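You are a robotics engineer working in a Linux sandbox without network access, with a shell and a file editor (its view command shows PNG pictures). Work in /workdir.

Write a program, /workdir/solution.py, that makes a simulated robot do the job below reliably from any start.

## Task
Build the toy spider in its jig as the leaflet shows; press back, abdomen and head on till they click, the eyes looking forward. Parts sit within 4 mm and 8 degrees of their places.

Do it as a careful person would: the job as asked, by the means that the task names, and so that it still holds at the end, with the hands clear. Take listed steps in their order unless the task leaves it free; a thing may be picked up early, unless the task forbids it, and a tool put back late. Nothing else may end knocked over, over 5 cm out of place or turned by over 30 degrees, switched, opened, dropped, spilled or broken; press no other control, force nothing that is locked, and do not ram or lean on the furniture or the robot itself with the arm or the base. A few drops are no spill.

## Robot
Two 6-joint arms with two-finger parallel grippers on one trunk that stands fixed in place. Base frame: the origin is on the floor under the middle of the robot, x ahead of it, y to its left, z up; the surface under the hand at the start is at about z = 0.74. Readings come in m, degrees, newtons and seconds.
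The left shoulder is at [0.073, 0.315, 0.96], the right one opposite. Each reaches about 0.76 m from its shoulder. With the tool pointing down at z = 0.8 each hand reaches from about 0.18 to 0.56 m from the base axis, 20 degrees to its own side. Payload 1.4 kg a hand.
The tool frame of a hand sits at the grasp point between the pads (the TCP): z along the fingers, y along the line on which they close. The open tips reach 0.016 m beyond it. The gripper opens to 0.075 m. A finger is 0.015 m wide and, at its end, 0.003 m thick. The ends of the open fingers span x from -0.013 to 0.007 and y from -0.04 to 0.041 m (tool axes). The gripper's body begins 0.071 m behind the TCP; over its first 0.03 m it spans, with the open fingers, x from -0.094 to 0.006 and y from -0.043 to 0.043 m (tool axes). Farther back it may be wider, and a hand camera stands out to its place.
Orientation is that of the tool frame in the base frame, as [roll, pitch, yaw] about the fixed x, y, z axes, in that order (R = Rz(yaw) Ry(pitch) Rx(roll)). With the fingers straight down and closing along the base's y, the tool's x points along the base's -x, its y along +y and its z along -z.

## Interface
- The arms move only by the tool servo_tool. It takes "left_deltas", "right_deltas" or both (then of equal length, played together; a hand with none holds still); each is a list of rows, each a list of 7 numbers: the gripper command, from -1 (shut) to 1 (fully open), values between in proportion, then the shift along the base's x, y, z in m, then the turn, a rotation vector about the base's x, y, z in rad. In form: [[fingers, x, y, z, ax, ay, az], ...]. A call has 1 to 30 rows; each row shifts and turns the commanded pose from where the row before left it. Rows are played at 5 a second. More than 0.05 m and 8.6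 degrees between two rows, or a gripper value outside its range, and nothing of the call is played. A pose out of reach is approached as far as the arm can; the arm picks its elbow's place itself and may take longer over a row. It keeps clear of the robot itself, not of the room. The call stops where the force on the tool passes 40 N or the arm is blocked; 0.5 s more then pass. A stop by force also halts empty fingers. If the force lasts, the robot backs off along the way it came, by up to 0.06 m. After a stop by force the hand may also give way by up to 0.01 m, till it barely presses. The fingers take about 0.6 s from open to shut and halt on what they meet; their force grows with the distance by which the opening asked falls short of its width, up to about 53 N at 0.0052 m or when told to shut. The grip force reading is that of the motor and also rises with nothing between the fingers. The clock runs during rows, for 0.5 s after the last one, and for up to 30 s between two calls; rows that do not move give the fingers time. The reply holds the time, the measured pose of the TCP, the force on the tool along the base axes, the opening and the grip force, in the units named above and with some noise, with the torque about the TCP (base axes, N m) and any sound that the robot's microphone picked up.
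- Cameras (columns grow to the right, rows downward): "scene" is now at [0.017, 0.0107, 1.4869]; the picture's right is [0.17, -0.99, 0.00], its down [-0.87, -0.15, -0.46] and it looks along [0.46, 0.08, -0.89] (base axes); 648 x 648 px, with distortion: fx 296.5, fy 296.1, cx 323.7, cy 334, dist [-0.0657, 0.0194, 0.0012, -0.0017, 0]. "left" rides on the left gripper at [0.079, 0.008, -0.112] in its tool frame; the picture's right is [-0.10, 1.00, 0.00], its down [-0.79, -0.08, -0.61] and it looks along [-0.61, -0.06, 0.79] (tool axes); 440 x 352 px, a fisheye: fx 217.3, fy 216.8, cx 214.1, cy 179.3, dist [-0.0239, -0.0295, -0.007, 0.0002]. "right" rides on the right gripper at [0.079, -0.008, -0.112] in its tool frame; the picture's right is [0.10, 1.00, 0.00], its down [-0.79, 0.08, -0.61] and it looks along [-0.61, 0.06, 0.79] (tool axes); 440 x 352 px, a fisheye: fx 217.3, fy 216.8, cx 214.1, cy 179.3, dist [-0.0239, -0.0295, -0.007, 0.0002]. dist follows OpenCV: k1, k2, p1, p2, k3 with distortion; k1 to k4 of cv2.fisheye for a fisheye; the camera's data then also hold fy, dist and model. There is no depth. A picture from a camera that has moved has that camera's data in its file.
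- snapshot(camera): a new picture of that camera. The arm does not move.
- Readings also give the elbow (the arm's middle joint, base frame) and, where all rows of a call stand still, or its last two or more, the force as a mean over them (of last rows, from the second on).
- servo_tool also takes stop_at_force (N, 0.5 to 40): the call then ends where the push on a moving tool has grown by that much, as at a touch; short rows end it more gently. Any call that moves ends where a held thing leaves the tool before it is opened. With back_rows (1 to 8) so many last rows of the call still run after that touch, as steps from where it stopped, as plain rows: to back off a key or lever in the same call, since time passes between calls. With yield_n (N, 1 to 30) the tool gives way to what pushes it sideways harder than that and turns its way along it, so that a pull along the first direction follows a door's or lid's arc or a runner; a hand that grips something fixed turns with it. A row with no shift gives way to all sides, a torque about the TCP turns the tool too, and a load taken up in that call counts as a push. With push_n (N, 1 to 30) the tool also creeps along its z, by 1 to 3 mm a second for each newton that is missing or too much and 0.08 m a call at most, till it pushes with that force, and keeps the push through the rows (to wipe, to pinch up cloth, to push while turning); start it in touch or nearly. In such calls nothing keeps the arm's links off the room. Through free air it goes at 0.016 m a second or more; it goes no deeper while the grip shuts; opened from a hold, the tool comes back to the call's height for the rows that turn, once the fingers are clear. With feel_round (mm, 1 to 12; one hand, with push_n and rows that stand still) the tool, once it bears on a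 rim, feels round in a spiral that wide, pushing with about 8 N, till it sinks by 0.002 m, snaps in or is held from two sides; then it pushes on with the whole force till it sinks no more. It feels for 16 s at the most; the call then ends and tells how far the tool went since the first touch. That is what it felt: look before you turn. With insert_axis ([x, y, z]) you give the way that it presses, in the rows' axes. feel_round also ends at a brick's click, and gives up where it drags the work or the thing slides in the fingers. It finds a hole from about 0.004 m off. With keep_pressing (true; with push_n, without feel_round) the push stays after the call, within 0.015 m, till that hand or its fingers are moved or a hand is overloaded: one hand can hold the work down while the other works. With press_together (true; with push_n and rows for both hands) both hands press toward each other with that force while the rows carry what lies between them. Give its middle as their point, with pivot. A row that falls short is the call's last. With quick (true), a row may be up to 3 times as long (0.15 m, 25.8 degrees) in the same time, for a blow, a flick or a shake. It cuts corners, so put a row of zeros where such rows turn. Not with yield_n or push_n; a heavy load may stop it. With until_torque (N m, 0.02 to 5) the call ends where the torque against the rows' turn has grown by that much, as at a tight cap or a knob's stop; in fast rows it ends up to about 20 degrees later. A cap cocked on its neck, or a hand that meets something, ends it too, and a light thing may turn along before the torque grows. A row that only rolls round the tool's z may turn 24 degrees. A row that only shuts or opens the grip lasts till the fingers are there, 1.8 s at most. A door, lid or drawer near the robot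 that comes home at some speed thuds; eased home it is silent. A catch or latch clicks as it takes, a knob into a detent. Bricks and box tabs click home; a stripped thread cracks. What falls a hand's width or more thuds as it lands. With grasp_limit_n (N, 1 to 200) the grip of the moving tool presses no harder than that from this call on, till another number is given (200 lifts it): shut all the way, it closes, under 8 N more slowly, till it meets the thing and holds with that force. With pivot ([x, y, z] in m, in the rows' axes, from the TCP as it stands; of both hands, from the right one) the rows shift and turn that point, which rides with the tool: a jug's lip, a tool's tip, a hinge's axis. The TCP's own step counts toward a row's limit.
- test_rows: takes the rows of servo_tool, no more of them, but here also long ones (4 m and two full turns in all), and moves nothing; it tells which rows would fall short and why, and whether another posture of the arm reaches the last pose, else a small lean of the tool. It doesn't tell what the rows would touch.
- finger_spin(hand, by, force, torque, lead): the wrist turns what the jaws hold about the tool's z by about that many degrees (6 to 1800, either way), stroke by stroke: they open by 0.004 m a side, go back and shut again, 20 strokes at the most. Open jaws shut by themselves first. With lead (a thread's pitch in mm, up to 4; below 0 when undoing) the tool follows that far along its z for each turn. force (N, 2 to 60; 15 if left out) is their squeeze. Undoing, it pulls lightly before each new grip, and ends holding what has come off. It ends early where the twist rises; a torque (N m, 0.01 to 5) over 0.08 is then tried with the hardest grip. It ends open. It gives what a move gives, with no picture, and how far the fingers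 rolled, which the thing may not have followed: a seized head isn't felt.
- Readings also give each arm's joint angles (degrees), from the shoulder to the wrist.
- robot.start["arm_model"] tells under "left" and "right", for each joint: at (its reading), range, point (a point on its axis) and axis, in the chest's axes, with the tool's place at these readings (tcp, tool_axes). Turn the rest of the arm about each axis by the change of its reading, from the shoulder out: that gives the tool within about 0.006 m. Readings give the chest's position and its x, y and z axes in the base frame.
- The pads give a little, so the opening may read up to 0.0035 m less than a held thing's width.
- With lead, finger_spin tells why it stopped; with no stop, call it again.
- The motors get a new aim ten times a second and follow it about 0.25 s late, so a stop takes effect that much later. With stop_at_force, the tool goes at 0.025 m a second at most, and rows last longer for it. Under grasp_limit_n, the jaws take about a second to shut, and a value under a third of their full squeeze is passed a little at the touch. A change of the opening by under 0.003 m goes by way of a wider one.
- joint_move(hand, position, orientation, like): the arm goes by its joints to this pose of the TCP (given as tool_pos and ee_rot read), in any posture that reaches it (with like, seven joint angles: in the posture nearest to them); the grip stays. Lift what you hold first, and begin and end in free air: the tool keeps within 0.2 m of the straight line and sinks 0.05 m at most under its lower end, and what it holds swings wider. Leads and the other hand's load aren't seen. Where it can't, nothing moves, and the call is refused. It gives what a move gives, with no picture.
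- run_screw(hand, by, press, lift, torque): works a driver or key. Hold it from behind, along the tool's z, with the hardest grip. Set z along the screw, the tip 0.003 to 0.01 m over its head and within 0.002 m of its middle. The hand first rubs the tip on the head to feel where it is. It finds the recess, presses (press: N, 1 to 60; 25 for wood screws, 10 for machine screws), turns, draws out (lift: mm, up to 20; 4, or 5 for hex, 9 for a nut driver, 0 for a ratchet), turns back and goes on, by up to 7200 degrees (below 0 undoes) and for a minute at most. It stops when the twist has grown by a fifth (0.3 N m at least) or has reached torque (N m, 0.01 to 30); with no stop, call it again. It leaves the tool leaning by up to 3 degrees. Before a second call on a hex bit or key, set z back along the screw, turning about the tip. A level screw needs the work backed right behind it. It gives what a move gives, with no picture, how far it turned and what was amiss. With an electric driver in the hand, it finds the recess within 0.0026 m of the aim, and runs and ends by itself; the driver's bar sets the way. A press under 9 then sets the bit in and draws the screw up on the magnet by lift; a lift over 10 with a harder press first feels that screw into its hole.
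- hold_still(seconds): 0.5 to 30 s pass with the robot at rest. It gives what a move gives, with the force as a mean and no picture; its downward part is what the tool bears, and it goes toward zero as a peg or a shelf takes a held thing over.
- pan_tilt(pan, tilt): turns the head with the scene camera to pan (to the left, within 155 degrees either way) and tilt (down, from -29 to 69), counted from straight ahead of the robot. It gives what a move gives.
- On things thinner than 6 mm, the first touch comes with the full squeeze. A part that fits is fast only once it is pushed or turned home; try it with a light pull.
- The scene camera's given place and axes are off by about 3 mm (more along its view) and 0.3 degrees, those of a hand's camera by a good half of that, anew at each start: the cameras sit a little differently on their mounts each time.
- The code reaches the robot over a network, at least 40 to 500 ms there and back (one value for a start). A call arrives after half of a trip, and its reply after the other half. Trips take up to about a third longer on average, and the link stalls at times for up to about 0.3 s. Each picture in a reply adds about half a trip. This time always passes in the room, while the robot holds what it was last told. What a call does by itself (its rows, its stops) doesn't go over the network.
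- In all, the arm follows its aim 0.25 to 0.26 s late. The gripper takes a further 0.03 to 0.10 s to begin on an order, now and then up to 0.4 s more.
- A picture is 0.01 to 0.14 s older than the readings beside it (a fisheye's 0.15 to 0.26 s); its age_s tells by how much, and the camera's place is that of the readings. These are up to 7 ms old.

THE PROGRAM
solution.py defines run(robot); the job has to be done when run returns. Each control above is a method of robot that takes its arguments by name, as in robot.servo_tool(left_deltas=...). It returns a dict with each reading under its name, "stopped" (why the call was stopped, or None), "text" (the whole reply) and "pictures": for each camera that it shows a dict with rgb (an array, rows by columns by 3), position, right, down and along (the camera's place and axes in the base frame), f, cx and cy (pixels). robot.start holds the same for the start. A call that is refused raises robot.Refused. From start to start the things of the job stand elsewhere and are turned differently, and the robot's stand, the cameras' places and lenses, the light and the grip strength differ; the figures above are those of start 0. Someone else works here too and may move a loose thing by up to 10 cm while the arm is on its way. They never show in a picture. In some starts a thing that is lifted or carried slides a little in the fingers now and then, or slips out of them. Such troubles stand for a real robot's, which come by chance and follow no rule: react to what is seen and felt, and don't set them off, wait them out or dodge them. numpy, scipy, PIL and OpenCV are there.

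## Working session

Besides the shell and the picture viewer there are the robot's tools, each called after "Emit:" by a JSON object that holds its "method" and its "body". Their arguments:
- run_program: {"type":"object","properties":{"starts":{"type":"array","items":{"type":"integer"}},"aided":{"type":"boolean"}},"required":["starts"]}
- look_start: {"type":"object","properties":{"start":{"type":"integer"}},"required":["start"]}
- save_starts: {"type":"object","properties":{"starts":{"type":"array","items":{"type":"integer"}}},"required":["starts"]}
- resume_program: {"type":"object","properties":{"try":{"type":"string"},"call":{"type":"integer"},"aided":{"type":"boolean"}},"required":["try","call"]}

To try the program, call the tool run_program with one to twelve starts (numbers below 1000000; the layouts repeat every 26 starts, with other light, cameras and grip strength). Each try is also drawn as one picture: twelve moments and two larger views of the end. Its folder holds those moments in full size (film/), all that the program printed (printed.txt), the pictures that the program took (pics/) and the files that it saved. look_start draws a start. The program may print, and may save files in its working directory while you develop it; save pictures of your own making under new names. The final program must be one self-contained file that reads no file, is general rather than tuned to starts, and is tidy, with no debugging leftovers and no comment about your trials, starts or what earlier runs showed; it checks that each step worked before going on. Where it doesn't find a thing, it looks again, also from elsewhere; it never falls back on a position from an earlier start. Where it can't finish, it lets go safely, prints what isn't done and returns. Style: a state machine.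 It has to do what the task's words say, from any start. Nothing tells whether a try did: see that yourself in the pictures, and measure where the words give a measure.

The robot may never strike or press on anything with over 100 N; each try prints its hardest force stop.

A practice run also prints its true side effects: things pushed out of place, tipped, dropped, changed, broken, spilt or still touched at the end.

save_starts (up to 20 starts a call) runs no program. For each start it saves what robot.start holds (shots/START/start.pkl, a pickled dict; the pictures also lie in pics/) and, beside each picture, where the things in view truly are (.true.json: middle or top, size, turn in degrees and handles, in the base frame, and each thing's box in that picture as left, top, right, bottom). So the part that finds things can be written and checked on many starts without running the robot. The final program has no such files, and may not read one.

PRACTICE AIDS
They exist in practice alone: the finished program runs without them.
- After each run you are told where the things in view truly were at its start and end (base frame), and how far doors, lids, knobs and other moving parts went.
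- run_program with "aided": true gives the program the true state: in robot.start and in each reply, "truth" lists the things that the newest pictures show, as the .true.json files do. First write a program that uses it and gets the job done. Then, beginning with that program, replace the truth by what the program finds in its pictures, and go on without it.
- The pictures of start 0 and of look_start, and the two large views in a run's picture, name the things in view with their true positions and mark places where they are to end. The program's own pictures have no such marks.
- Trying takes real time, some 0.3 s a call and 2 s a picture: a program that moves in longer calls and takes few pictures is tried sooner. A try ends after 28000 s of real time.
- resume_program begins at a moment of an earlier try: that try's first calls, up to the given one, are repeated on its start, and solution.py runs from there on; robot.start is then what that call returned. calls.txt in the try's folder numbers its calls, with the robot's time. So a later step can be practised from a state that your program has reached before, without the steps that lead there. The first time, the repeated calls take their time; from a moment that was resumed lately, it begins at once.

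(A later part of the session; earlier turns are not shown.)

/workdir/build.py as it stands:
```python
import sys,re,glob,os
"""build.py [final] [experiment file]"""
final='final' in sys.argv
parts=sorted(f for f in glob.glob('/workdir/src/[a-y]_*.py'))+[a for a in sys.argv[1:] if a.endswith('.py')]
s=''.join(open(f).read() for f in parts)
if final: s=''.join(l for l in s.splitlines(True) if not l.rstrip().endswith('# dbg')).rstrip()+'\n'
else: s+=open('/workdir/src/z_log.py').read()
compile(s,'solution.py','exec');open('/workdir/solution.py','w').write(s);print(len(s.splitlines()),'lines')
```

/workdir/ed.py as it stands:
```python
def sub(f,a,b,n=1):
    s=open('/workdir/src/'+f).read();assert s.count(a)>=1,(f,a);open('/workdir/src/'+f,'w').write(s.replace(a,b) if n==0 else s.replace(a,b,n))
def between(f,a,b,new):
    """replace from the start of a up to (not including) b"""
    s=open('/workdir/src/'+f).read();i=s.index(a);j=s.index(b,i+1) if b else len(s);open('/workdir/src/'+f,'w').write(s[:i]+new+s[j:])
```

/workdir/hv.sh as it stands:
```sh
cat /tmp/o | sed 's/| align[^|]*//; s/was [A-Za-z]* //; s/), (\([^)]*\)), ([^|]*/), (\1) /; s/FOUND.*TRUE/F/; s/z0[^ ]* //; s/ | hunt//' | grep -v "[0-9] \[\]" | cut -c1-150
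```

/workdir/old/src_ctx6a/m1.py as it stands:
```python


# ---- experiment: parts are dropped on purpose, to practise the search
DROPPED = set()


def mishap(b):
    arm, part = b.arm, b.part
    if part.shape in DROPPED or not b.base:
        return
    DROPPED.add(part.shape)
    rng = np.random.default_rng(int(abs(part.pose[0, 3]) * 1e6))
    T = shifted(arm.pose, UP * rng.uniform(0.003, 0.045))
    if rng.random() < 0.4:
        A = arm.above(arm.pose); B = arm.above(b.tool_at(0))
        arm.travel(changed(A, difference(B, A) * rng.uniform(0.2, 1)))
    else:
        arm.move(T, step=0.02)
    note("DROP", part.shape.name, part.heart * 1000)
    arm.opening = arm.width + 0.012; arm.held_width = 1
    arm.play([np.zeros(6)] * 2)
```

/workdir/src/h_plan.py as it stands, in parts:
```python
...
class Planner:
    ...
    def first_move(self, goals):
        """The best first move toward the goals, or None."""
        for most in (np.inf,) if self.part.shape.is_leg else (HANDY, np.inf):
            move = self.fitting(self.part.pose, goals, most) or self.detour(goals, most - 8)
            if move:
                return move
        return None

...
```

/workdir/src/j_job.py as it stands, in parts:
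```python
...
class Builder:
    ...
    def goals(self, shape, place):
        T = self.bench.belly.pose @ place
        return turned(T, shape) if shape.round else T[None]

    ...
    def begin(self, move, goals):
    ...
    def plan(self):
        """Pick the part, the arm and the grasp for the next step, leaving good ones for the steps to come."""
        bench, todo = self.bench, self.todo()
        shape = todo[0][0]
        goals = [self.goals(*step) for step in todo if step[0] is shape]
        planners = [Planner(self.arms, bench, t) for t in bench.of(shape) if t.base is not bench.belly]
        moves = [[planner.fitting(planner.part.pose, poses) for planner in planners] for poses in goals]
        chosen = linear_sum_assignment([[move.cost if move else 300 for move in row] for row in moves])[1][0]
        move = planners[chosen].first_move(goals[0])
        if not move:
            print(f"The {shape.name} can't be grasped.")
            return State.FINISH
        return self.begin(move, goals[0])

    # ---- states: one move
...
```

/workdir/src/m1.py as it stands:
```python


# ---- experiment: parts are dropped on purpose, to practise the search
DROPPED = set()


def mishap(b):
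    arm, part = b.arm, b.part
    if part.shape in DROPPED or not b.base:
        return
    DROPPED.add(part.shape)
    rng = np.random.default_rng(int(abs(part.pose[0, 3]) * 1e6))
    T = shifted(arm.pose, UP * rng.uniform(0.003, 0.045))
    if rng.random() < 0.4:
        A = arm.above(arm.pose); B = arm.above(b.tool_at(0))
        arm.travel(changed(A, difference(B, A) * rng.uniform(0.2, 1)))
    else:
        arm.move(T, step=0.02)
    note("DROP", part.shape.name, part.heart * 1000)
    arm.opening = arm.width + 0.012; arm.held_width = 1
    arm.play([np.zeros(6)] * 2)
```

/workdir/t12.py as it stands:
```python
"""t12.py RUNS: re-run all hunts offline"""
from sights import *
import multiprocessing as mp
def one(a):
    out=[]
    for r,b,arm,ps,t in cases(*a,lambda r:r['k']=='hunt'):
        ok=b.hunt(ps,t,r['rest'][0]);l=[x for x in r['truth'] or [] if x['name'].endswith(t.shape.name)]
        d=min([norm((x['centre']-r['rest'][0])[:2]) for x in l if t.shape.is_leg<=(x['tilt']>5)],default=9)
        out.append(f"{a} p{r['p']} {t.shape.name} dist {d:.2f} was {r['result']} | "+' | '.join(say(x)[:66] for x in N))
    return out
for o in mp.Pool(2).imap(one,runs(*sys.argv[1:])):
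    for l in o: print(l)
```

```bash
cd /workdir && cat src/f_fit.py src/e_shapes.py
```

```text
# ---------------------------------------------------------------- finding things in pictures

def spread(shift, turn):
    """Standard deviations of a pose, from mm and degrees (one number or one for each axis)."""
    return np.maximum(np.r_[np.broadcast_to(shift, 3) * MM, np.broadcast_to(turn, 3) * DEG], 1e-7)


FIXED = spread(0, 0)
EDGE_NOISE = 0.8    # pixels; generous, since neighbouring samples err alike


def outline_of(picture, thing, scene, most=500):
    others = solids_in(picture, [t for t in scene if t is not thing])
    return Outline(picture, thing.shape.solid, inv(picture.pose) @ thing.pose, others, most)


def adjust(views, things, scene, reaches=(3, 1.5, 1.5)):
    """Move cameras and things till the things' outlines lie on the edges in the pictures.

    `views` and `things` map each picture and thing to the spread of its present pose; the rest of
    `scene` only hides them. Returns, for each thing, the share of its outline that was found.
    """
    movers = {**views, **things}
    first = {m: m.pose for m in movers}
    columns = {m: np.arange(6) + 6 * i for i, m in enumerate(movers)}
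    prior = np.concatenate(list(movers.values())) ** -2
    scene = list(things) + [t for t in scene if t not in things]
    for reach in reaches:
        outlines = {(v, t): outline_of(v, t, scene) for v in views for t in things}
        for (view, thing), outline in outlines.items():
            outline.match(inv(view.pose) @ thing.pose, reach)
        for _ in range(4):
            gone = np.concatenate([twist(inv(first[m] @ m.pivot) @ m.pose @ m.pivot) for m in movers])
            H, g = np.diag(prior), prior * gone
            for (view, thing), outline in outlines.items():
                T = inv(view.pose) @ thing.pose
                misses, points = outline.misses(T), apply(T, outline.points)
                slope = np.stack([outline.misses(shifted(T, 1e-5 * e)) - misses for e in np.eye(3)], 1) / 1e-5
                J = np.hstack([sign * np.c_[slope @ F[:3, :3], np.cross(points - F[:3, 3], slope) @ F[:3, :3]]
                               for sign, F in ((-1, view.pivot), (1, T @ thing.pivot))])
                weight = outline.weight / (1 + (3 * misses / reach) ** 2) / EDGE_NOISE ** 2
                both = np.r_[columns[view], columns[thing]]
                H[np.ix_(both, both)] += J.T @ (J * weight[:, None])
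                g[both] += J.T @ (weight * misses)
            step = -np.linalg.solve(H, g)
            for m in movers:
                m.pose = m.pose @ m.pivot @ nudge(step[columns[m]]) @ inv(m.pivot)
    trace(outlines)  # dbg
    return {t: sum(outlines[v, t].hits(inv(v.pose) @ t.pose) for v in views)
            / (5 + sum(len(outlines[v, t]) for v in views)) for t in things}


def rate(picture, things, scene, motions, blur=1.5, most=60):
    """How well the things would suit the picture after each of many small motions in the room."""
    to_camera = inv(picture.pose)
    scene = list(things) + [t for t in scene if t not in things]
    return np.mean([outline_of(picture, t, scene, most).scores(to_camera @ motions @ t.pose, blur) for t in things], 0)


def steps(span, step):
    return np.arange(-int(span / step), int(span / step) + 1) * step


def motions_about(point, turns, shifts=(0, 0, 0)):
    """Every combination of a turn (rotation vectors) about a point and a shift."""
    R = Rotation.from_rotvec(np.reshape(turns, (-1, 3))).as_matrix()
    shifts = np.reshape(shifts, (-1, 3))
    motions = np.tile(np.eye(4), (len(R), len(shifts), 1, 1))
    motions[..., :3, :3] = R[:, None]
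    motions[..., :3, 3] = (point - R @ point)[:, None] + shifts
    return motions.reshape(-1, 4, 4)


def slides(point, span, step, turn=0.0, turn_step=1.0):
    """Motions on the table: shifts in mm, and turns in degrees about a point."""
    along = steps(span, step) * MM
    return motions_about(point, np.outer(steps(turn, turn_step) * DEG, UP), box(along, along, (0,)))


def snap_to(picture, things, scene, motions, blur=1.5):
    """Give the things whichever of the motions suits the picture best."""
    scores = rate(picture, things, scene, motions, blur)
    for thing in things:
        thing.pose = motions[scores.argmax()] @ thing.pose
    return scores.max()


def table_tint(picture, scene):
    """The tint of the table cloth, where the things of a scene leave it bare."""
    spots = apply(inv(picture.pose), box(steps(0.26, 0.02) + 0.48, steps(0.4, 0.02), (TABLE_Z,)))
    pixels = picture.project(spots)
    bare = picture.covers(pixels) & (cast(solids_in(picture, scene), unit(spots))[2] < 0)
    return np.median(picture.sample(picture.tints(1.0), pixels[bare]), axis=0) if bare.any() else TINTS[TABLE]


def looks(tints, colour):
    """A mask of the pixels that may have this colour, from their tints less that of the table."""
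    light, red, blue = np.moveaxis(tints, -1, 0)
    masks = {WOOD: (red > 0.13) & (blue < 0.05), BROWN: (red > 0.13) & (blue < 0.05) & (light < -0.15),
             ORANGE: (red > 0.4) & (blue < 0.05), BLACK: (np.abs(red - 0.15) < 0.3) & (light < -0.25),
             PURPLE: (red > 0.15) & (blue > 0.25), GREEN: (red < -0.15) & (blue < -0.12)}
    return masks[colour].astype(np.float32)


def solids_in(picture, scene):
    return [(t.shape.solid, inv(picture.pose) @ t.pose) for t in scene] + picture.hidden_by


def best_apart(scores, items, alike, keep):
    """The few best items of which no two are alike."""
    chosen, order = [], np.argsort(-np.asarray(scores))
    while len(order) and len(chosen) < keep:
        chosen.append(items[order[0]])
        order = order[~alike(items[order], chosen[-1])]
    return chosen


def sweep(picture, shape, scene, step, turn_step, keep=4):
    """Seek an upright thing anywhere on the table, in steps of mm and degrees; returns the best few."""
    to_camera = inv(picture.pose)
    mask = looks(picture.tints(1.0) - table_tint(picture, scene), shape.colour)
    places = box(steps(0.34, step * MM) + 0.5, steps(0.66, step * MM), (TABLE_Z + shape.heart[2],))
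    for radius, count, least, most in ((0.2, 3, 0.3, 1), (0.55, 8, 0.5, 1), (1.7, 12, 0, 0.5)):
        spots = picture.project(apply(to_camera, places[:, None] + ring(radius * shape.radius, n=count)))
        share = (picture.sample(mask, spots) * picture.covers(spots)).mean(1)
        places = places[(share >= least) & (share <= most)]
    depth, colour, _ = cast(solids_in(picture, scene), unit(apply(to_camera, places)))
    places = places[(depth > norm(apply(to_camera, places))) & (colour != shape.colour)]
    tiles, found = np.floor(places[:, :2] / 0.15) @ (1, 100), []
    for tile in np.unique(tiles):
        here = places[tiles == tile]
        middle = here.mean(0)
        motions = motions_about(middle, np.outer(steps(0 if shape.round else 2, 1) * turn_step * DEG, UP), here - middle)
        for yaw in np.arange(0, 1 if shape.round else 360, 5 * turn_step) * DEG:
            T = upright(middle, yaw) @ pose(p=-shape.heart)
            scores = rate(picture, [Thing(shape, T)], scene, motions, most=40)
            found += [(scores[i], Thing(shape, motions[i] @ T)) for i in np.argsort(-scores)[:40]]
    best = []
    for _, thing in sorted(found, key=lambda item: -item[0]):
        if len(best) < keep and all(norm(thing.heart - b.heart) > 0.025 or thing.pose[:3, 0] @ b.pose[:3, 0] < 0.5
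                                    for b in best):
            best.append(thing)
    return best


def directions(count):
    """Unit vectors spread evenly to all sides."""
    z, turn = 1 - (2 * np.arange(count) + 1) / count, np.arange(count) * np.pi * (3 - 5 ** 0.5)
    return np.c_[np.sqrt(1 - z * z) * np.cos(turn), np.sqrt(1 - z * z) * np.sin(turn), z]


class Ground:
    """The heights of the table and of the firm things on it, round a place."""

    CELL, SPAN = 2 * MM, 0.32

    def __init__(self, scene, around):
        along, eye = steps(self.SPAN, self.CELL), np.r_[around[:2], 100]
        self.corner = around[:2] + along[0]
        rays = unit(box(along, along, (TABLE_Z - eye[2],)))
        depth = cast([(t.shape.solid, shifted(t.pose, -eye)) for t in scene if t.shape in FIRM], rays)[0]
        heights = np.maximum(eye[2] + depth * rays[:, 2], TABLE_Z).reshape(len(along), -1).T.astype(np.float32)
        self.lowest, self.highest = cv2.erode(heights, np.ones((5, 5))), cv2.dilate(heights, np.ones((3, 3)))

    def over(self, points, heights):
        return points[..., 2] - Picture.sample(heights, (points[..., :2] - self.corner) / self.CELL)

    def gap(self, points):
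        """How far the lowest of some points is above the ground."""
        return self.over(points, self.lowest).min(-1)

    def unrest(self, points):
        """How deep a part with these points has sunk in, or how far its middle would fall as it drops or topples."""
        offsets = points[:, :2] - points[:, :2].mean(0)
        planes = ConvexHull(np.c_[offsets, self.over(points, self.highest)]).equations
        planes = planes[planes[:, 2] < -1e-3]
        return max(-self.gap(points), (-planes[:, 3] / planes[:, 2]).max())


class Hunt:
    """Seeks a part that may lie any way up, by its colour in pictures from several places."""

    def __init__(self, pictures, shape, scene, around):
        self.pictures, self.shape, self.around, self.ground, self.masks = pictures, shape, around, Ground(scene, around), []
        for picture in pictures:
            shade = tint(cv2.medianBlur(picture.rgb.astype(np.uint8), 1 + 4 * int(shape.radius / MM)))
            shade[..., 1:] = table_tint(picture, scene)[1:]
            mask, strict = (looks((picture.tints(1.0) - shade) / scale, shape.colour) for scale in (1.0, 1.5))
            rows, cols = np.nonzero(mask)
            if len(rows):
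                known = cast(solids_in(picture, scene), picture.rays(np.c_[cols, rows]))[1]
                free = ~np.isin(known, (shape.colour, HOLE, PAPER, BROWN, ROBOT)) & picture.covers(np.c_[cols, rows], 12)
                mask[rows, cols] = free * np.maximum(strict[rows, cols], np.where(known == TABLE, 0.8, 0.4))
            self.masks.append(cv2.GaussianBlur(mask, (0, 0), 1.5))
        if shape.is_leg:
            self.points, self.signs = thinned(shape.cloud, 6 * MM) - shape.heart, 1
        else:
            ways = directions(250)
            depth, colour = np.hstack([shape.solid.cast(shape.heart + 0.1 * way, -way[None]) for way in ways])
            self.points, self.signs = (0.1 - depth[:, None]) * ways, np.where(colour == shape.colour, 1, -1)

    def colour_at(self, points):
        """From -1 to 1, in each picture, whether some points of the room show the part's colour."""
        return np.array([2 * picture.sample(mask, picture.project(apply(inv(picture.pose), points))) - 1
                         for picture, mask in zip(self.pictures, self.masks)])

    def suits(self, turns, hearts, firmness=1 / 30):
        """How well the part's colours suit the pictures at many poses, less so much for each mm in the ground."""
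        points = self.points @ turns.transpose(0, 2, 1)
        total = firmness * np.minimum(self.ground.gap(points + hearts[:, None]) / MM + 4, 0)
        for picture, seen in zip(self.pictures, self.colour_at(points + hearts[:, None])):
            shown = 1 if self.shape.is_leg else 4 * np.maximum(unit(points) @ unit(picture.pose[:3, 3] - hearts[0]), 0)
            total += (seen * shown * self.signs).mean(1) / len(self.pictures)
        return total

    def hearts(self):
        """The likeliest places of the part's heart."""
        places = box(self.around[0] + steps(0.2, 3 * MM), self.around[1] + steps(0.2, 3 * MM),
                     TABLE_Z + np.arange(0.8 * min(self.shape.radius, self.shape.heart[2]), 0.07, 3 * MM))
        ways, radius = directions(14), self.shape.radius
        places = places[np.max([self.colour_at(places + 0.2 * radius * way) for way in ways[::3]], 0).min(0) > -0.3]
        scores = self.colour_at(places[:, None] + radius * np.vstack([0.5 * ways, 0.9 * directions(40)])).mean(2).min(0)
        good = scores > max(-0.15, scores.max(initial=0) - 0.8)
        return best_apart(scores[good], places[good], lambda a, b: norm(a - b) < 1.2 * radius, 12 if self.shape.is_leg else 2)

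    def poses(self):
        """The likeliest poses of the part: some any way up, some as it would be laid down."""
        spins = [rot(UP * spin * DEG) for spin in range(0, 1 if self.shape.round else 360, 12)]
        anyhow = np.array([facing(way) @ spins for way in directions(250)]).reshape(-1, 3, 3)
        resting = np.array([spin @ facing(up).T for up in self.shape.rests for spin in spins])
        hearts, chosen = self.hearts(), []
        for turns in (anyhow, resting):
            found = [self.climb(R, heart) for heart in hearts for R in best_apart(
                self.suits(turns, heart[None]), turns, lambda a, b: (a * b).sum((1, 2)) > 2.5, 3 if self.shape.is_leg else 12)]
            chosen += [T for _, T in sorted(found, key=lambda item: -item[0])[:8 if turns is anyhow else 4]]
        return chosen

    def climb(self, R, heart):
        """Improve a pose by ever smaller steps."""
        ways = np.vstack([np.zeros(6), np.eye(6), -np.eye(6)])
        for size in np.repeat((1, 0.5, 0.25), (5, 4, 3)):
            tried = ways * spread(2 * size, 5 * size)
            turns, hearts = Rotation.from_rotvec(tried[:, 3:]).as_matrix() @ R, heart + tried[:, :3]
            scores = self.suits(turns, hearts)
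            R, heart = turns[scores.argmax()], hearts[scores.argmax()]
        return scores.max(), pose(R, heart - R @ self.shape.heart)


# ---------------------------------------------------------------- the shapes of the kit and the hand (mm)

TABLE_Z = 0.74
TAB = 11 * MM                       # how far a leg's tab reaches into its socket
HIP = np.array([13.2, 0, 1.8])      # where a leg's thigh begins
LEAFLET_SIZE = np.array([140.0, 210, 265])      # how far it leans back, half its width, its height


def lathe(profile, n=48):
    return np.vstack([ring(radius, z, n) for radius, z in profile])


class Shape:
    """A kind of thing. `heart` is the point by which it is sought, `radius` its reach round that point."""

    def __init__(self, name, pieces, colour=ROBOT, heart=(0, 0, 0), radius=0, step=1.2, round_=False, ankle=None):
        self.name, self.solid, self.colour, self.round = name, Solid(pieces, step), colour, round_
        self.heart, self.radius, self.is_leg = np.array(heart) * MM, radius * MM, ankle is not None
        self.ankle = ankle * MM if self.is_leg else None
        self.cloud = thinned(self.solid.points, 3 * MM)
        self.rests = (EY, -EY) if self.is_leg else (UP,)        # what points up when it is laid down

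    def tipping_axis(self, rest, up):
        """The axis that turns one upward direction toward another; a leg turns over with its knee on top."""
        return unit(np.cross(rest, UP if self.is_leg else up) + 1e-6 * EX)


def leg_shape(name, colour, knee, ankle, foot):
    """A leg in the x-z plane; the origin is where its tab meets the hip plate."""
    knee, ankle, foot = (np.array([x, 0, z]) for x, z in (knee, ankle, foot))
    pieces = [box((-3.9, 15), (-3.1, 3.1), (0, 5.3)), box((-3.8, 3.8), (-3.1, 3.1), (-TAB / MM, 1)),
              rod(HIP, knee, 3), drum(7, -5.5, 5.5, 24)[:, (0, 2, 1)] + knee,
              rod(knee, ankle, 3), ball(3.9) + ankle, rod(ankle, foot, 2.7)]
    return Shape(name, [(piece, colour) for piece in pieces], colour, knee, 7, 1.0, ankle=ankle)


def eyes(profile):
    """Two discs on the face of the head, which looks along x."""
    turns = [rot(UP * side * 26.7 * DEG) @ rot(EY * 70.8 * DEG) for side in (-1, 1)]
    return [lathe(profile, 24) @ R.T + (0, 0, 16.9) for R in turns]


def head_shape():
    pieces = [(lathe([(10.4, 0), (16.4, 10.3), (17.2, 18.7), (14.7, 26), (12, 29.5), (4, 33.2)]), GREEN), PEG_HOLE]
    pieces += [(disc, WHITE) for disc in eyes([(5.7, 16.2), (5.7, 17.3), (5.3, 18.2)])]
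    pieces += [(disc, BLACK) for disc in eyes([(2.3, 18.2), (2.3, 18.7)])]
    return Shape("head", pieces, GREEN, (0, 0, 17.5), 17, 0.8)


def abdomen_shape():
    radii, heights = (10.7, 23, 25, 23.2, 18.7, 8.2), (0, 11.4, 24.7, 32.8, 41.5, 48)
    bands, pieces = (0, 14.8, 19.2, 26, 30.4, 37, 41.5, 48), [PEG_HOLE]
    for low, high, colour in zip(bands, bands[1:], itertools.cycle((ORANGE, BLACK))):
        levels = np.unique(np.clip(heights, low, high))
        pieces.append((lathe(zip(np.interp(levels, heights, radii), levels)), colour))
    return Shape("abdomen", pieces, ORANGE, (0, 0, 24), 25, round_=True)


def finger_shape(side):
    """The gripping face lies at y = 0."""
    levels = [box((back, front), (side * 0.7, side * thick), (z,)) for z, back, front, thick in (
        (16, -5.9, 2.9, 2), (13, -10.4, 5.6, 2.6), (-5, -24.4, 4.7, 6.2), (-22, -37, 4.7, 11.7),
        (-42, -60, 4.7, 20.3), (-62, -60, 4.7, 28))]
    return Shape("finger", [(np.vstack(part), ROBOT) for part in (levels[:3], levels[2:4], levels[3:])], step=1.5)


SOCKETS = {angle: upright(level(angle * DEG) * 23 * MM + UP * 22.1 * MM, angle * DEG)
           for angle in (45, 75, 105, 135, -45, -75, -105, -135)}
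SLOTS = [upright(np.array([-39.8, y, 22]) * MM) for y in (69, 23, -23, -69)]
PEG_HOLE = (drum(4.3, -0.02, 0.02, 24), HOLE)

SHORT_LEG = leg_shape("short leg", ORANGE, (33.1, 35.7), (60.2, 15.4), (72.1, -13.9))
LONG_LEG = leg_shape("long leg", BLACK, (40.0, 39.9), (73.2, 15.3), (87.9, -13.7))
BACK = Shape("back", [(lathe([(27.3, 0.3), (27.3, 10), (24.4, 15.4), (21, 18.8), (10.6, 23.7)], 64), BLACK)],
             BLACK, (0, 0, 8), 28, round_=True)
ABDOMEN, HEAD = abdomen_shape(), head_shape()
BELLY = Shape("belly", [(piece, PURPLE) for piece in (
    drum(32, 6, 22.1, 96), box((-64.3, 71.3), (-11.6, 11.6), (6, 18)), drum(12, 20, 29), drum(3.9, 20, 38, 16),
    drum(3.9, 10, 27, 16) + (-53, 0, 0), drum(3.9, 10, 27, 16) + (60, 0, 0))]
    + [(apply(T, box((-4.43, 4.43), (-3.42, 3.42), (-0.02, 0.02)) * MM) / MM, HOLE) for T in SOCKETS.values()],
    PURPLE, (0, 0, 22), 32)
JIG = Shape("jig", [(piece, WOOD) for piece in (
    box((-105, 105), (-112, 112), (0, 6)), box((-71, -65.3), (-11, 11), (6, 12.4)),
    *(box(xs, (side * 12.5, side * 17.5), (6, 12.4)) for xs in ((-62, -43.5), (45.5, 69)) for side in (-1, 1)))],
    WOOD, step=4)
LEAFLET = Shape("leaflet", [(np.vstack([box((0, 2), (0,), (0,)) + LEAFLET_SIZE * (top, side, top)
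                                        for top in (0, 1) for side in (-1, 1)]), PAPER)], PAPER, step=8)
RACK = Shape("rack", [(box((-60, 60), (-92, 92), (0, 5.1)), WOOD), (np.vstack(
    [drum(4, 0, 22, 16) + (x, y, 0) for x in (-53, -27.4) for y in (-85.8, 85.8)]), WOOD)], WOOD, (0, 0, 5), 75, 3)
TWINE = Shape("twine", [(ball(37, n=32) + (0, 0, 36), BROWN)], BROWN, (0, 0, 36), 37, 4, round_=True)
FINGERS = {side: finger_shape(side) for side in (-1, 1)}
PALM = Shape("palm", [(piece, ROBOT) for piece in (
    box((-62, 7), (-40, 40), (-56, -72)), box((-94, 7), (-48, 48), (-68, -104)),
    drum(34, -205, -100, 12) + (-44.5, 0, 0))], step=8)
CAMERA = Shape("camera", [(rod((-15, 0, -135), (85, 0, -130), 9), ROBOT)] + [
    (drum(11, -24, 0, 12) @ rot(-37.6 * DEG * EY).T + (79, y, -112.6), ROBOT) for y in (-8, 8)], step=8)
FIRM = (JIG, BELLY, RACK)

# The leaflet's steps: each kind of part with its place on the belly.
STEPS = [(SHORT_LEG, SOCKETS[angle]) for angle in (75, 105, -75, -105)]
STEPS += [(LONG_LEG, SOCKETS[angle]) for angle in (-45, -135, 45, 135)]
STEPS += [(BACK, upright((0, 0, 29 * MM))), (ABDOMEN, upright((60 * MM, 0, 18 * MM))),
          (HEAD, upright((-53 * MM, 0, 18 * MM), np.pi))]


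class Thing:
    """A shape at a pose in the room. That pose errs about `pivot`, which is given in the shape's frame."""

    def __init__(self, shape, T):
        self.shape, self.pose, self.pivot = shape, T, pose(p=shape.heart)
        self.base, self.place = None, None      # the rack or belly on which it sits, and its place there
        self.failed = []                        # the grasps that did not work on it

    @property
    def heart(self):
        return apply(self.pose, self.shape.heart)

    def seat(self, base, place):
        self.base, self.place, self.pose, self.pivot = base, place, base.pose @ place, np.eye(4)
```

```bash
cd /workdir
python3 - <<'E'
from ed import *
sub('src/j_job.py','''        """Pick the part, the arm and the grasp for the next step, leaving good ones for the steps to come."""''','''        """Share out the parts of the next kind among their places, and begin with one that lies loose."""''')
sub('src/j_job.py','''        chosen = linear_sum_assignment([[move.cost if move else 300 for move in row] for row in moves])[1][0]
        move = planners[chosen].first_move(goals[0])
''','''        order = linear_sum_assignment([[move.cost if move else 300 for move in row] for row in moves])[1]
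        planner, poses = min(zip((planners[i] for i in order), goals), key=lambda pair: bool(pair[0].part.base))
        move = planner.first_move(poses)
''')
sub('src/j_job.py','''        return self.begin(move, goals[0])
''','''        return self.begin(move, poses)
''')
E
python3 build.py src/m1.py && (timeout 500 python3 t12.py 20 > /tmp/o; sh hv.sh | head -40)
```

```text
1968 lines
(20, 0) p11 short leg dist 9.00 [(1.23, 0.99, 1, 0), (1.23, 0.99, 1, 0) | F d[ 2.2 -3.6  0.1] dyaw -0 tilt 1
(20, 0) p13 short leg dist 9.00 [(0.72, 0.48, 87, 13), (0.68, 0.51, 74, 8) 
(20, 0) p15 short leg dist 9.00 [(1.25, 0.97, 1, 0), (1.25, 0.97, 1, 0) | F d[ 2.6 -3.5  0.2] dyaw -0 tilt 1
(20, 0) p51 long leg dist 9.00 [(0.95, 0.99, 1, 0), (0.4, 0.29, 36, 33) | F d[-4.2 -2.2 -0.1] dyaw 0 tilt 0
(20, 0) p53 long leg dist 9.00 [(0.81, 0.98, 1, 0), (0.53, 0.64, 135, 6) | F d[-0.3 -4.3  0.9] dyaw -0 tilt 0
(20, 0) p55 long leg dist 9.00 [(0.91, 0.97, 0, 0), (0.37, 0.29, 30, 30) | F d[-4.  -1.6  0.4] dyaw 1 tilt 0
(20, 0) p57 long leg dist 9.00 [(0.52, 0.3, 79, 5), (0.51, 0.26, 113, 8) 
(20, 0) p59 long leg dist 9.00 [(0.41, 0.91, 2, 0), (0.28, 0.08, 38, 13) | F d[-3.7 -2.1 -0. ] dyaw -1 tilt 0
(20, 0) p61 long leg dist 9.00 [(0.16, 0.21, 120, 21), (0.16, 0.21, 123, 22) 
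(20, 0) p63 long leg dist 9.00 [(0.18, 0.12, 57, 35), (-0.04, -0.05, 60, 43) 
(20, 0) p65 long leg dist 9.00 [(0.98, 0.99, 0, 0), (0.59, 0.44, 28, 18) | F d[-0.6 -4.2  0.6] dyaw -0 tilt 0
(20, 0) p90 long leg dist 0.04 [(0.92, 0.97, 85, 3), (0.92, 0.97, 85, 4) | F d[ 1.5 -5.3 -1.3] dyaw -1 tilt 86
(20, 0) p92 long leg dist 0.33 [(-0.38, 0.1, 2, 0), (-0.44, 0.04, 6, 0) 
(20, 0) p94 long leg dist 0.22 [(1.11, 0.95, 86, 2), (1.11, 0.95, 86, 2) | F d[ 4.6 -2.7 -0. ] dyaw -0 tilt 86
(20, 0) p96 long leg dist 0.03 [(1.0, 0.98, 86, 3), (1.0, 0.98, 86, 3) | F d[ 0.5 -5.1 -0.5] dyaw 0 tilt 86
(20, 0) p98 long leg dist 0.17 [(1.13, 0.98, 86, 3), (0.45, 0.19, 140, 18) | F d[-0.1 -4.7 -0.3] dyaw -1 tilt 86
(20, 0) p100 long leg dist 0.28 [(-0.31, 0.14, 8, -2), (-0.36, 0.14, 2, 0) 
(20, 0) p102 long leg dist 0.36 [(-0.42, 0.05, 3, 0), (-0.46, 0.01, 3, 0) 
(20, 0) p104 long leg dist 0.35 [(0.21, 0.09, 57, 32), (0.01, -0.06, 60, 44) 
(20, 0) p106 long leg dist 0.41 [(-0.33, 0.16, 7, 0), (-0.42, 0.08, 6, 0)]
(20, 0) p108 long leg dist 0.49 [(-0.16, 0.34, 3, 0), (-0.36, 0.13, 7, 0) 
(20, 0) p110 long leg dist 0.59 [(0.58, 0.45, 112, 10), (0.58, 0.47, 119, 8) 
(20, 0) p112 long leg dist 0.61 [(0.46, 0.29, 136, 10), (0.43, 0.29, 131, 17) 
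(20, 0) p114 long leg dist 0.66 [(-0.49, 0.01, 0, 0), (-0.5, 0.0, 0, 0)]
(20, 11) p11 short leg dist 0.05 [(0.96, 0.62, 83, 1), (0.96, 0.62, 83, 1) | F d[-3.4  0.5  1. ] dyaw 1 tilt 82
(20, 11) p13 short leg dist 0.02 [(0.83, 0.57, 83, 0), (0.83, 0.57, 83, 0) | F d[-3.9  0.4  0.7] dyaw 1 tilt 82
(20, 11) p24 short leg dist 0.02 [(0.86, 0.61, 83, 1), (0.86, 0.6, 84, 1) | F d[-3.7  0.3  1.1] dyaw 1 tilt 82
(20, 11) p28 short leg dist 0.02 [(0.85, 0.59, 83, 1), (0.84, 0.59, 84, 1) | F d[-3.8  0.3  1.3] dyaw 1 tilt 82
(20, 11) p31 short leg dist 0.02 [(0.84, 0.58, 84, 1), (0.84, 0.59, 83, 1) | F d[-3.9  0.3  1.1] dyaw 1 tilt 82
(20, 11) p34 short leg dist 0.02 [(0.89, 0.63, 83, 1), (0.89, 0.63, 82, 1) | F d[-3.8  0.3  0.8] dyaw 0 tilt 82
(20, 11) p39 short leg dist 0.03 [(0.81, 0.55, 83, 1), (0.81, 0.55, 84, 1) | F d[-4.   0.2  1.3] dyaw 1 tilt 82
(20, 11) p41 short leg dist 0.11 [(1.04, 0.71, 82, 0), (1.04, 0.7, 82, 1) | F d[-5.4  0.7  1.2] dyaw 1 tilt 82
(20, 11) p43 short leg dist 0.03 [(0.86, 0.6, 82, 2), (0.85, 0.59, 84, 1) | F d[-3.8  0.1  0.8] dyaw 0 tilt 82
(20, 11) p51 short leg dist 0.04 [(1.1, 0.93, 86, 2), (1.1, 0.93, 86, 1) | F d[-1.8 -0.6 -0. ] dyaw 1 tilt 86
(20, 11) p53 short leg dist 0.22 [(0.09, 0.25, 127, 7), (0.05, 0.18, 106, 9) 
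(20, 11) p55 short leg dist 0.07 [(0.99, 0.93, 86, 2), (0.99, 0.93, 86, 2) | F d[-1.5 -2.8 -0.3] dyaw 1 tilt 86
(20, 11) p57 short leg dist 0.02 [(1.1, 0.95, 86, 0), (1.1, 0.95, 86, 0) | F d[-2.2 -2.   0.6] dyaw 1 tilt 86
(20, 11) p83 long leg dist 9.00 [(0.96, 0.97, 1, 0), (0.35, 0.27, 31, 30) | F d[-0.1  0.9  0. ] dyaw 0 tilt 0
(20, 11) p85 long leg dist 9.00 [(0.96, 0.99, 1, 0), (0.43, 0.2, 128, 7) | F d[ 5.9  4.3 -0.2] dyaw -0 tilt 0
(20, 11) p87 long leg dist 9.00 [(0.94, 0.99, 1, 0), (0.41, 0.29, 106, 6) | F d[ 6.5  5.8 -0.3] dyaw 0 tilt 0Traceback (most recent call last):
  File "<stdin>", line 2, in <module>
  File "/workdir/ed.py", line 2, in sub
    s=open('/workdir/src/'+f).read();assert s.count(a)>=1,(f,a);open('/workdir/src/'+f,'w').write(s.replace(a,b) if n==0 else s.replace(a,b,n))
      ~~~~^^^^^^^^^^^^^^^^^^^
FileNotFoundError: [Errno 2] No such file or directory: '/workdir/src/src/j_job.py'
```

```bash
cd /workdir && python3 - <<'E'
from ed import *
sub('j_job.py','''        """Pick the part, the arm and the grasp for the next step, leaving good ones for the steps to come."""''','''        """Share out the parts of the next kind among their places, and begin with one that lies loose."""''')
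sub('j_job.py','''        chosen = linear_sum_assignment([[move.cost if move else 300 for move in row] for row in moves])[1][0]
        move = planners[chosen].first_move(goals[0])
''','''        order = linear_sum_assignment([[move.cost if move else 300 for move in row] for row in moves])[1]
        planner, poses = min(zip((planners[i] for i in order), goals), key=lambda pair: bool(pair[0].part.base))
        move = planner.first_move(poses)
''')
sub('j_job.py','''        return self.begin(move, goals[0])
''','''        return self.begin(move, poses)
''')
E
python3 build.py src/m1.py
```

```text
1969 lines
```

Emit:
{"method": "run_program", "body": {"starts": [0,2,5,9,11,13], "aided": true}}

```text
start 0: the program ran to its end; ended at 2103 s after 918 calls; force stops 0; side effects: none; picture: runs/021_start0/film.png
truly, at the start (base frame, m): short leg middle [0.471, 0.444, 0.775], turned 93.0 degrees; short leg middle [0.517, 0.447, 0.775], turned 93.0 degrees; long leg middle [0.562, 0.458, 0.777], turned 93.0 degrees; long leg middle [0.608, 0.461, 0.777], turned 93.0 degrees; short leg middle [0.485, -0.176, 0.775], turned -91.0 degrees; short leg middle [0.531, -0.177, 0.775], turned -91.0 degrees; long leg middle [0.577, -0.186, 0.777], turned -91.0 degrees; long leg middle [0.623, -0.187, 0.777], turned -91.0 degrees; spider back middle [0.467, 0.33, 0.752], turned 90.0 degrees; spider abdomen middle [0.434, -0.066, 0.764], turned 64.0 degrees; spider head middle [0.416, 0.107, 0.756], turned -125.0 degrees; treat insert middle [0.545, -0.39, 0.764], turned -80.0 degrees; house side middle [0.31, 0.77, 0.779], turned -90.0 degrees; bare tree middle [0.385, 0.77, 0.796], turned -90.0 degrees; party bucket middle [0.545, -0.625, 0.812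], turned -180.0 degrees; slotted block middle [0.385, 0.77, 0.748], turned -90.0 degrees
truly, at the end (base frame, m): short leg middle [0.571, 0.212, 0.775], turned 75.0 degrees; short leg middle [0.54, 0.212, 0.775], turned 105.0 degrees; long leg middle [0.508, 0.203, 0.777], turned 135.0 degrees; long leg middle [0.603, 0.202, 0.777], turned 45.0 degrees; short leg middle [0.54, 0.098, 0.775], turned -105.0 degrees; short leg middle [0.57, 0.098, 0.775], turned -76.0 degrees; long leg middle [0.508, 0.108, 0.777], turned -135.0 degrees; long leg middle [0.603, 0.108, 0.777], turned -45.0 degrees; spider back middle [0.555, 0.155, 0.781], turned 30.0 degrees; spider abdomen middle [0.615, 0.155, 0.782], turned -138.0 degrees; spider head middle [0.297, -0.021, 0.757], turned 146.0 degrees; ball of twine middle [0.527, 0.59, 0.776], turned -115.0 degrees; leg block middle [0.541, 0.456, 0.751], turned -86.0 degrees; treat insert middle [0.545, -0.39, 0.764], turned -80.0 degrees; house side middle [0.31, 0.77, 0.779], turned -90.0 degrees; party bucket middle [0.545, -0.625, 0.812], turned -180.0 degrees
In state LIFT: the short leg slipped out of the fingers.
In state LIFT: the long leg slipped out of the fingers.
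In state LIFT: the back slipped out of the fingers.
In state LIFT: the abdomen slipped out of the fingers.
In state PICK: the fingers missed the abdomen.
In state PICK: the abdomen does not lie as was thought.
In state APPROACH: the abdomen is not seen where it was.
In state APPROACH: the abdomen is not seen where it was.
In state APPROACH: the abdomen is not seen where it was.
In state APPROACH: the abdomen is not seen where it was.
In state APPROACH: the abdomen is not seen where it was.
In state CARRY: the abdomen has slid too far in the fingers.
In state CARRY: the abdomen has slid too far in the fingers.
In state CARRY: the abdomen has slid too far in the fingers.
In state CARRY: the abdomen has slid too far in the fingers.
In state CARRY: the abdomen is not seen in the fingers.
In state CARRY: the abdomen is not seen in the fingers.
In state LIFT: the head slipped out of the fingers.
In state PICK: the head is not seen where it was.
In state CARRY: the head has slid too far in the fingers.
In state CARRY: the head has slid too far in the fingers.
In state CARRY: the head has slid too far in the fingers.
In state CARRY: the head has slid too far in the fingers.
Too much has gone wrong to go on.
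Not seen in place: the spider's head.

start 2: the program ran to its end; ended at 2319 s after 841 calls; force stops 1, the hardest at 40 N; side effects: none; picture: runs/021_start2/film.png
truly, at the start (base frame, m): short leg middle [0.335, 0.186, 0.775], turned 91.0 degrees; short leg middle [0.381, 0.187, 0.775], turned 91.0 degrees; long leg middle [0.427, 0.196, 0.777], turned 91.0 degrees; long leg middle [0.473, 0.197, 0.777], turned 91.0 degrees; short leg middle [0.415, -0.35, 0.775], turned -52.0 degrees; short leg middle [0.451, -0.322, 0.775], turned -52.0 degrees; long leg middle [0.492, -0.3, 0.777], turned -52.0 degrees; long leg middle [0.529, -0.272, 0.777], turned -52.0 degrees; spider back middle [0.301, 0.026, 0.752], turned -113.0 degrees; spider abdomen middle [0.321, -0.122, 0.764], turned -2.0 degrees; spider head middle [0.482, -0.172, 0.756], turned 2.0 degrees; leg block middle [0.404, 0.191, 0.751], turned -89.0 degrees; spider belly middle [0.509, -0.045, 0.762], turned -90.0 degrees; ball of twine middle [0.465, 0.334, 0.776], turned -60.0 degrees; treat insert middle [0.495, -0.59, 0.764], turned -80.0 degrees; leg block middle [0.472, -0.311, 0.751], turned -52.0 degrees
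truly, at the end (base frame, m): short leg middle [0.49, 0.012, 0.775], turned 105.0 degrees; short leg middle [0.52, 0.012, 0.775], turned 75.0 degrees; long leg middle [0.458, 0.002, 0.777], turned 135.0 degrees; long leg middle [0.552, 0.003, 0.777], turned 46.0 degrees; short leg middle [0.49, -0.102, 0.775], turned -105.0 degrees; short leg middle [0.519, -0.103, 0.775], turned -77.0 degrees; long leg middle [0.458, -0.093, 0.777], turned -135.0 degrees; long leg middle [0.552, -0.094, 0.777], turned -47.0 degrees; spider back middle [0.505, -0.045, 0.781], turned -102.0 degrees; spider abdomen middle [0.298, 0.044, 0.764], turned 76.0 degrees; spider head middle [0.482, -0.172, 0.756], turned 2.0 degrees; house side middle [0.26, 0.57, 0.779], turned -90.0 degrees; bare tree middle [0.335, 0.57, 0.796], turned -90.0 degrees; window gable middle [0.41, 0.57, 0.811], turned -90.0 degrees; slotted block middle [0.335, 0.57, 0.748], turned -90.0 degrees; ball of twine middle [0.465, 0.334, 0.776], turned -60.0 degrees
In state LIFT: the short leg slipped out of the fingers.
In state LIFT: the long leg slipped out of the fingers.
In state LIFT: the back slipped out of the fingers.
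In state LIFT: the abdomen slipped out of the fingers.
In state PICK: the left hand did not get where it should.
In state PICK: the abdomen is not seen where it was.
In state PICK: the fingers missed the abdomen.
In state APPROACH: the abdomen is not seen where it was.
In state PICK: the fingers missed the abdomen.
In state APPROACH: the abdomen is not seen where it was.
In state APPROACH: the abdomen is not seen where it was.
In state APPROACH: the abdomen is not seen where it was.
In state APPROACH: the abdomen is not seen where it was.
In state PICK: the fingers missed the abdomen.
In state PICK: the abdomen does not lie as was thought.
In state PICK: the right arm met something.
In state PICK: the abdomen is not seen where it was.
In state PICK: the abdomen does not lie as was thought.
In state PICK: the fingers missed the abdomen.
In state PICK: the fingers missed the abdomen.
In state PICK: the fingers missed the abdomen.
Too much has gone wrong to go on.
Not seen in place: the spider's abdomen, the spider's head.

start 5: the program ran to its end; ended at 1932 s after 837 calls; force stops 0; side effects: none; picture: runs/021_start5/film.png
truly, at the start (base frame, m): short leg middle [0.487, 0.413, 0.775], turned 70.0 degrees; short leg middle [0.53, 0.397, 0.775], turned 70.0 degrees; long leg middle [0.576, 0.389, 0.777], turned 70.0 degrees; long leg middle [0.619, 0.373, 0.777], turned 70.0 degrees; short leg middle [0.466, -0.229, 0.775], turned -94.0 degrees; short leg middle [0.512, -0.233, 0.775], turned -94.0 degrees; long leg middle [0.557, -0.244, 0.777], turned -94.0 degrees; long leg middle [0.603, -0.248, 0.777], turned -94.0 degrees; spider back middle [0.619, -0.051, 0.752], turned 139.0 degrees; spider abdomen middle [0.522, -0.084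, 0.764], turned -40.0 degrees; spider head middle [0.318, -0.018, 0.756], turned 144.0 degrees; treat insert middle [0.495, -0.44, 0.764], turned -80.0 degrees; spider belly middle [0.509, 0.105, 0.762], turned -90.0 degrees; party bucket middle [0.495, -0.675, 0.812], turned 180.0 degrees; leg block middle [0.535, -0.239, 0.751], turned -94.0 degrees; leg block middle [0.553, 0.393, 0.751], turned -110.0 degrees
truly, at the end (base frame, m): short leg middle [0.49, 0.162, 0.775], turned 106.0 degrees; short leg middle [0.52, 0.163, 0.775], turned 76.0 degrees; long leg middle [0.458, 0.153, 0.777], turned 135.0 degrees; long leg middle [0.553, 0.153, 0.777], turned 45.0 degrees; short leg middle [0.489, 0.049, 0.775], turned -106.0 degrees; short leg middle [0.52, 0.048, 0.775], turned -76.0 degrees; long leg middle [0.458, 0.058, 0.777], turned -135.0 degrees; long leg middle [0.554, 0.059, 0.777], turned -44.0 degrees; spider back middle [0.505, 0.105, 0.781], turned -166.0 degrees; spider abdomen middle [0.223, 0.059, 0.763], turned -152.0 degrees; spider head middle [0.318, -0.018, 0.756], turned 144.0 degrees; ball of twine middle [0.428, 0.552, 0.776], turned -84.0 degrees; treat insert middle [0.495, -0.44, 0.764], turned -80.0 degrees; house side middle [0.26, 0.72, 0.779], turned -90.0 degrees; bare tree middle [0.335, 0.72, 0.796], turned -90.0 degrees; window gable middle [0.41, 0.72, 0.811], turned -90.0 degrees
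In state LIFT: the short leg slipped out of the fingers.
In state LIFT: the long leg slipped out of the fingers.
In state LIFT: the back slipped out of the fingers.
In state APPROACH: the back is not seen where it was.
In state LIFT: the abdomen slipped out of the fingers.
In state PICK: the abdomen is not seen where it was.
In state PICK: the abdomen is not seen where it was.
In state APPROACH: the abdomen is not seen where it was.
In state PICK: the abdomen is not seen where it was.
In state PICK: the abdomen is not seen where it was.
In state PICK: the abdomen is not seen where it was.
In state PICK: the abdomen does not lie as was thought.
In state CARRY: the abdomen has slid too far in the fingers.
In state CARRY: the abdomen has slid too far in the fingers.
In state CARRY: the abdomen has slid too far in the fingers.
In state CARRY: the abdomen has slid too far in the fingers.
In state APPROACH: the abdomen is not seen where it was.
In state PICK: the abdomen is not seen where it was.
In state APPROACH: the abdomen is not seen where it was.
In state APPROACH: the abdomen is not seen where it was.
In state APPROACH: the abdomen is not seen where it was.
Too much has gone wrong to go on.
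Not seen in place: the spider's abdomen, the spider's head.

start 9: the program ran to its end; ended at 105 s after 55 calls; force stops 0; side effects: none; picture: runs/021_start9/film.png
truly, at the start (base frame, m): short leg middle [0.464, 0.296, 0.775], turned 87.0 degrees; short leg middle [0.51, 0.294, 0.775], turned 87.0 degrees; long leg middle [0.556, 0.299, 0.777], turned 87.0 degrees; long leg middle [0.602, 0.297, 0.777], turned 87.0 degrees; short leg middle [0.454, -0.304, 0.775], turned -86.0 degrees; short leg middle [0.5, -0.3, 0.775], turned -86.0 degrees; long leg middle [0.547, -0.305, 0.777], turned -86.0 degrees; long leg middle [0.593, -0.301, 0.777], turned -86.0 degrees; spider back middle [0.541, 0.166, 0.752], turned 172.0 degrees; spider abdomen middle [0.357, -0.144, 0.764], turned 3.0 degrees; spider head middle [0.511, -0.197, 0.756], turned 91.0 degrees; house side middle [0.26, 0.62, 0.779], turned -90.0 degrees; bare tree middle [0.335, 0.62, 0.796], turned -90.0 degrees; window gable middle [0.41, 0.62, 0.811], turned -90.0 degrees; slotted block middle [0.335, 0.62, 0.748], turned -90.0 degrees; ball of twine middle [0.507, 0.431, 0.776], turned -64.0 degrees
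truly, at the end (base frame, m): short leg middle [0.464, 0.296, 0.775], turned 87.0 degrees; short leg middle [0.545, 0.364, 0.748], turned 105.0 degrees; long leg middle [0.559, 0.299, 0.777], turned 84.0 degrees; long leg middle [0.602, 0.297, 0.777], turned 87.0 degrees; short leg middle [0.454, -0.304, 0.775], turned -86.0 degrees; short leg middle [0.5, -0.3, 0.775], turned -86.0 degrees; long leg middle [0.547, -0.305, 0.777], turned -86.0 degrees; long leg middle [0.593, -0.301, 0.777], turned -86.0 degrees; spider back middle [0.541, 0.166, 0.752], turned 172.0 degrees; spider abdomen middle [0.357, -0.144, 0.764], turned 3.0 degrees; spider head middle [0.511, -0.197, 0.756], turned 91.0 degrees; house side middle [0.26, 0.62, 0.779], turned -90.0 degrees; bare tree middle [0.335, 0.62, 0.796], turned -90.0 degrees; window gable middle [0.41, 0.62, 0.811], turned -90.0 degrees; slotted block middle [0.335, 0.62, 0.748], turned -90.0 degrees; ball of twine middle [0.507, 0.431, 0.776], turned -64.0 degrees
In state LIFT: the short leg slipped out of the fingers.
The short leg can't be grasped.
Not seen in place: the spider's rear right short leg, the spider's front right short leg, the spider's rear left short leg, the spider's front left short leg, the spider's rear left long leg, the spider's front left long leg, the spider's rear right long leg, the spider's front right long leg, the spider's back, the spider's abdomen, the spider's head.

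start 11: the program ran to its end; ended at 481 s after 253 calls; force stops 0; side effects: none; picture: runs/021_start11/film.png
truly, at the start (base frame, m): short leg middle [0.421, 0.246, 0.775], turned 100.0 degrees; short leg middle [0.466, 0.254, 0.775], turned 100.0 degrees; long leg middle [0.51, 0.27, 0.777], turned 100.0 degrees; long leg middle [0.555, 0.278, 0.777], turned 100.0 degrees; short leg middle [0.462, -0.269, 0.775], turned -105.0 degrees; short leg middle [0.507, -0.281, 0.775], turned -105.0 degrees; long leg middle [0.549, -0.301, 0.777], turned -105.0 degrees; long leg middle [0.593, -0.313, 0.777], turned -105.0 degrees; spider back middle [0.343, -0.021, 0.752], turned 77.0 degrees; spider abdomen middle [0.501, -0.148, 0.764], turned 39.0 degrees; spider head middle [0.413, 0.051, 0.756], turned -92.0 degrees; house side middle [0.31, 0.62, 0.779], turned -90.0 degrees; bare tree middle [0.385, 0.62, 0.796], turned -90.0 degrees; slotted block middle [0.385, 0.62, 0.748], turned -90.0 degrees; window gable middle [0.46, 0.62, 0.811], turned -90.0 degrees; ball of twine middle [0.581, 0.408, 0.776], turned -100.0 degrees
truly, at the end (base frame, m): short leg middle [0.54, 0.062, 0.775], turned 104.0 degrees; short leg middle [0.571, 0.062, 0.775], turned 74.0 degrees; long leg middle [0.511, 0.27, 0.777], turned 100.0 degrees; long leg middle [0.556, 0.278, 0.777], turned 100.0 degrees; short leg middle [0.57, -0.052, 0.775], turned -74.0 degrees; short leg middle [0.54, -0.053, 0.775], turned -104.0 degrees; long leg middle [0.549, -0.302, 0.777], turned -106.0 degrees; long leg middle [0.593, -0.323, 0.756], turned -111.0 degrees; spider back middle [0.343, -0.021, 0.752], turned 77.0 degrees; spider abdomen middle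 [0.501, -0.148, 0.764], turned 39.0 degrees; spider head middle [0.413, 0.051, 0.756], turned -92.0 degrees; house side middle [0.31, 0.62, 0.779], turned -90.0 degrees; bare tree middle [0.385, 0.62, 0.796], turned -90.0 degrees; slotted block middle [0.385, 0.62, 0.748], turned -90.0 degrees; window gable middle [0.46, 0.62, 0.811], turned -90.0 degrees; treat insert middle [0.545, -0.54, 0.764], turned -80.0 degrees
In state LIFT: the short leg slipped out of the fingers.
In state LIFT: the long leg slipped out of the fingers.
The long leg is not to be found.
Not seen in place: the spider's rear left long leg, the spider's front left long leg, the spider's rear right long leg, the spider's front right long leg, the spider's back, the spider's abdomen, the spider's head.

start 13: the program ran to its end; ended at 542 s after 279 calls; force stops 0; side effects: none; picture: runs/021_start13/film.png
truly, at the start (base frame, m): short leg middle [0.511, 0.381, 0.775], turned 97.0 degrees; short leg middle [0.556, 0.387, 0.775], turned 97.0 degrees; long leg middle [0.601, 0.401, 0.777], turned 97.0 degrees; long leg middle [0.646, 0.407, 0.777], turned 97.0 degrees; short leg middle [0.321, -0.129, 0.775], turned -119.0 degrees; short leg middle [0.361, -0.151, 0.775], turned -119.0 degrees; long leg middle [0.398, -0.18, 0.777], turned -119.0 degrees; long leg middle [0.438, -0.202, 0.777], turned -119.0 degrees; spider back middle [0.348, 0.258, 0.752], turned 148.0 degrees; spider abdomen middle [0.374, 0.001, 0.764], turned 39.0 degrees; spider head middle [0.296, 0.087, 0.756], turned 144.0 degrees; leg block middle [0.379, -0.166, 0.751], turned -119.0 degrees; spider belly middle [0.509, 0.155, 0.762], turned -90.0 degrees; leg block middle [0.578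, 0.394, 0.751], turned -83.0 degrees; ball of twine middle [0.504, 0.581, 0.776], turned -76.0 degrees
truly, at the end (base frame, m): short leg middle [0.49, 0.212, 0.775], turned 105.0 degrees; short leg middle [0.52, 0.212, 0.775], turned 75.0 degrees; long leg middle [0.602, 0.401, 0.777], turned 97.0 degrees; long leg middle [0.647, 0.407, 0.777], turned 97.0 degrees; short leg middle [0.519, 0.098, 0.775], turned -76.0 degrees; short leg middle [0.489, 0.098, 0.775], turned -105.0 degrees; long leg middle [0.399, -0.181, 0.777], turned -119.0 degrees; long leg middle [0.515, 0.009, 0.772], turned -71.0 degrees; spider back middle [0.348, 0.258, 0.752], turned 148.0 degrees; spider abdomen middle [0.374, 0.001, 0.764], turned 39.0 degrees; spider head middle [0.296, 0.087, 0.756], turned 144.0 degrees; ball of twine middle [0.504, 0.581, 0.776], turned -76.0 degrees; treat insert middle [0.495, -0.39, 0.764], turned -80.0 degrees; party bucket middle [0.495, -0.625, 0.812], turned 180.0 degrees; house side middle [0.26, 0.77, 0.779], turned -90.0 degrees; bare tree middle [0.335, 0.77, 0.796], turned -90.0 degrees
In state LIFT: the short leg slipped out of the fingers.
In state LIFT: the long leg slipped out of the fingers.
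The long leg is not to be found.
Not seen in place: the spider's rear left long leg, the spider's front left long leg, the spider's rear right long leg, the spider's front right long leg, the spider's back, the spider's abdomen, the spider's head.
```

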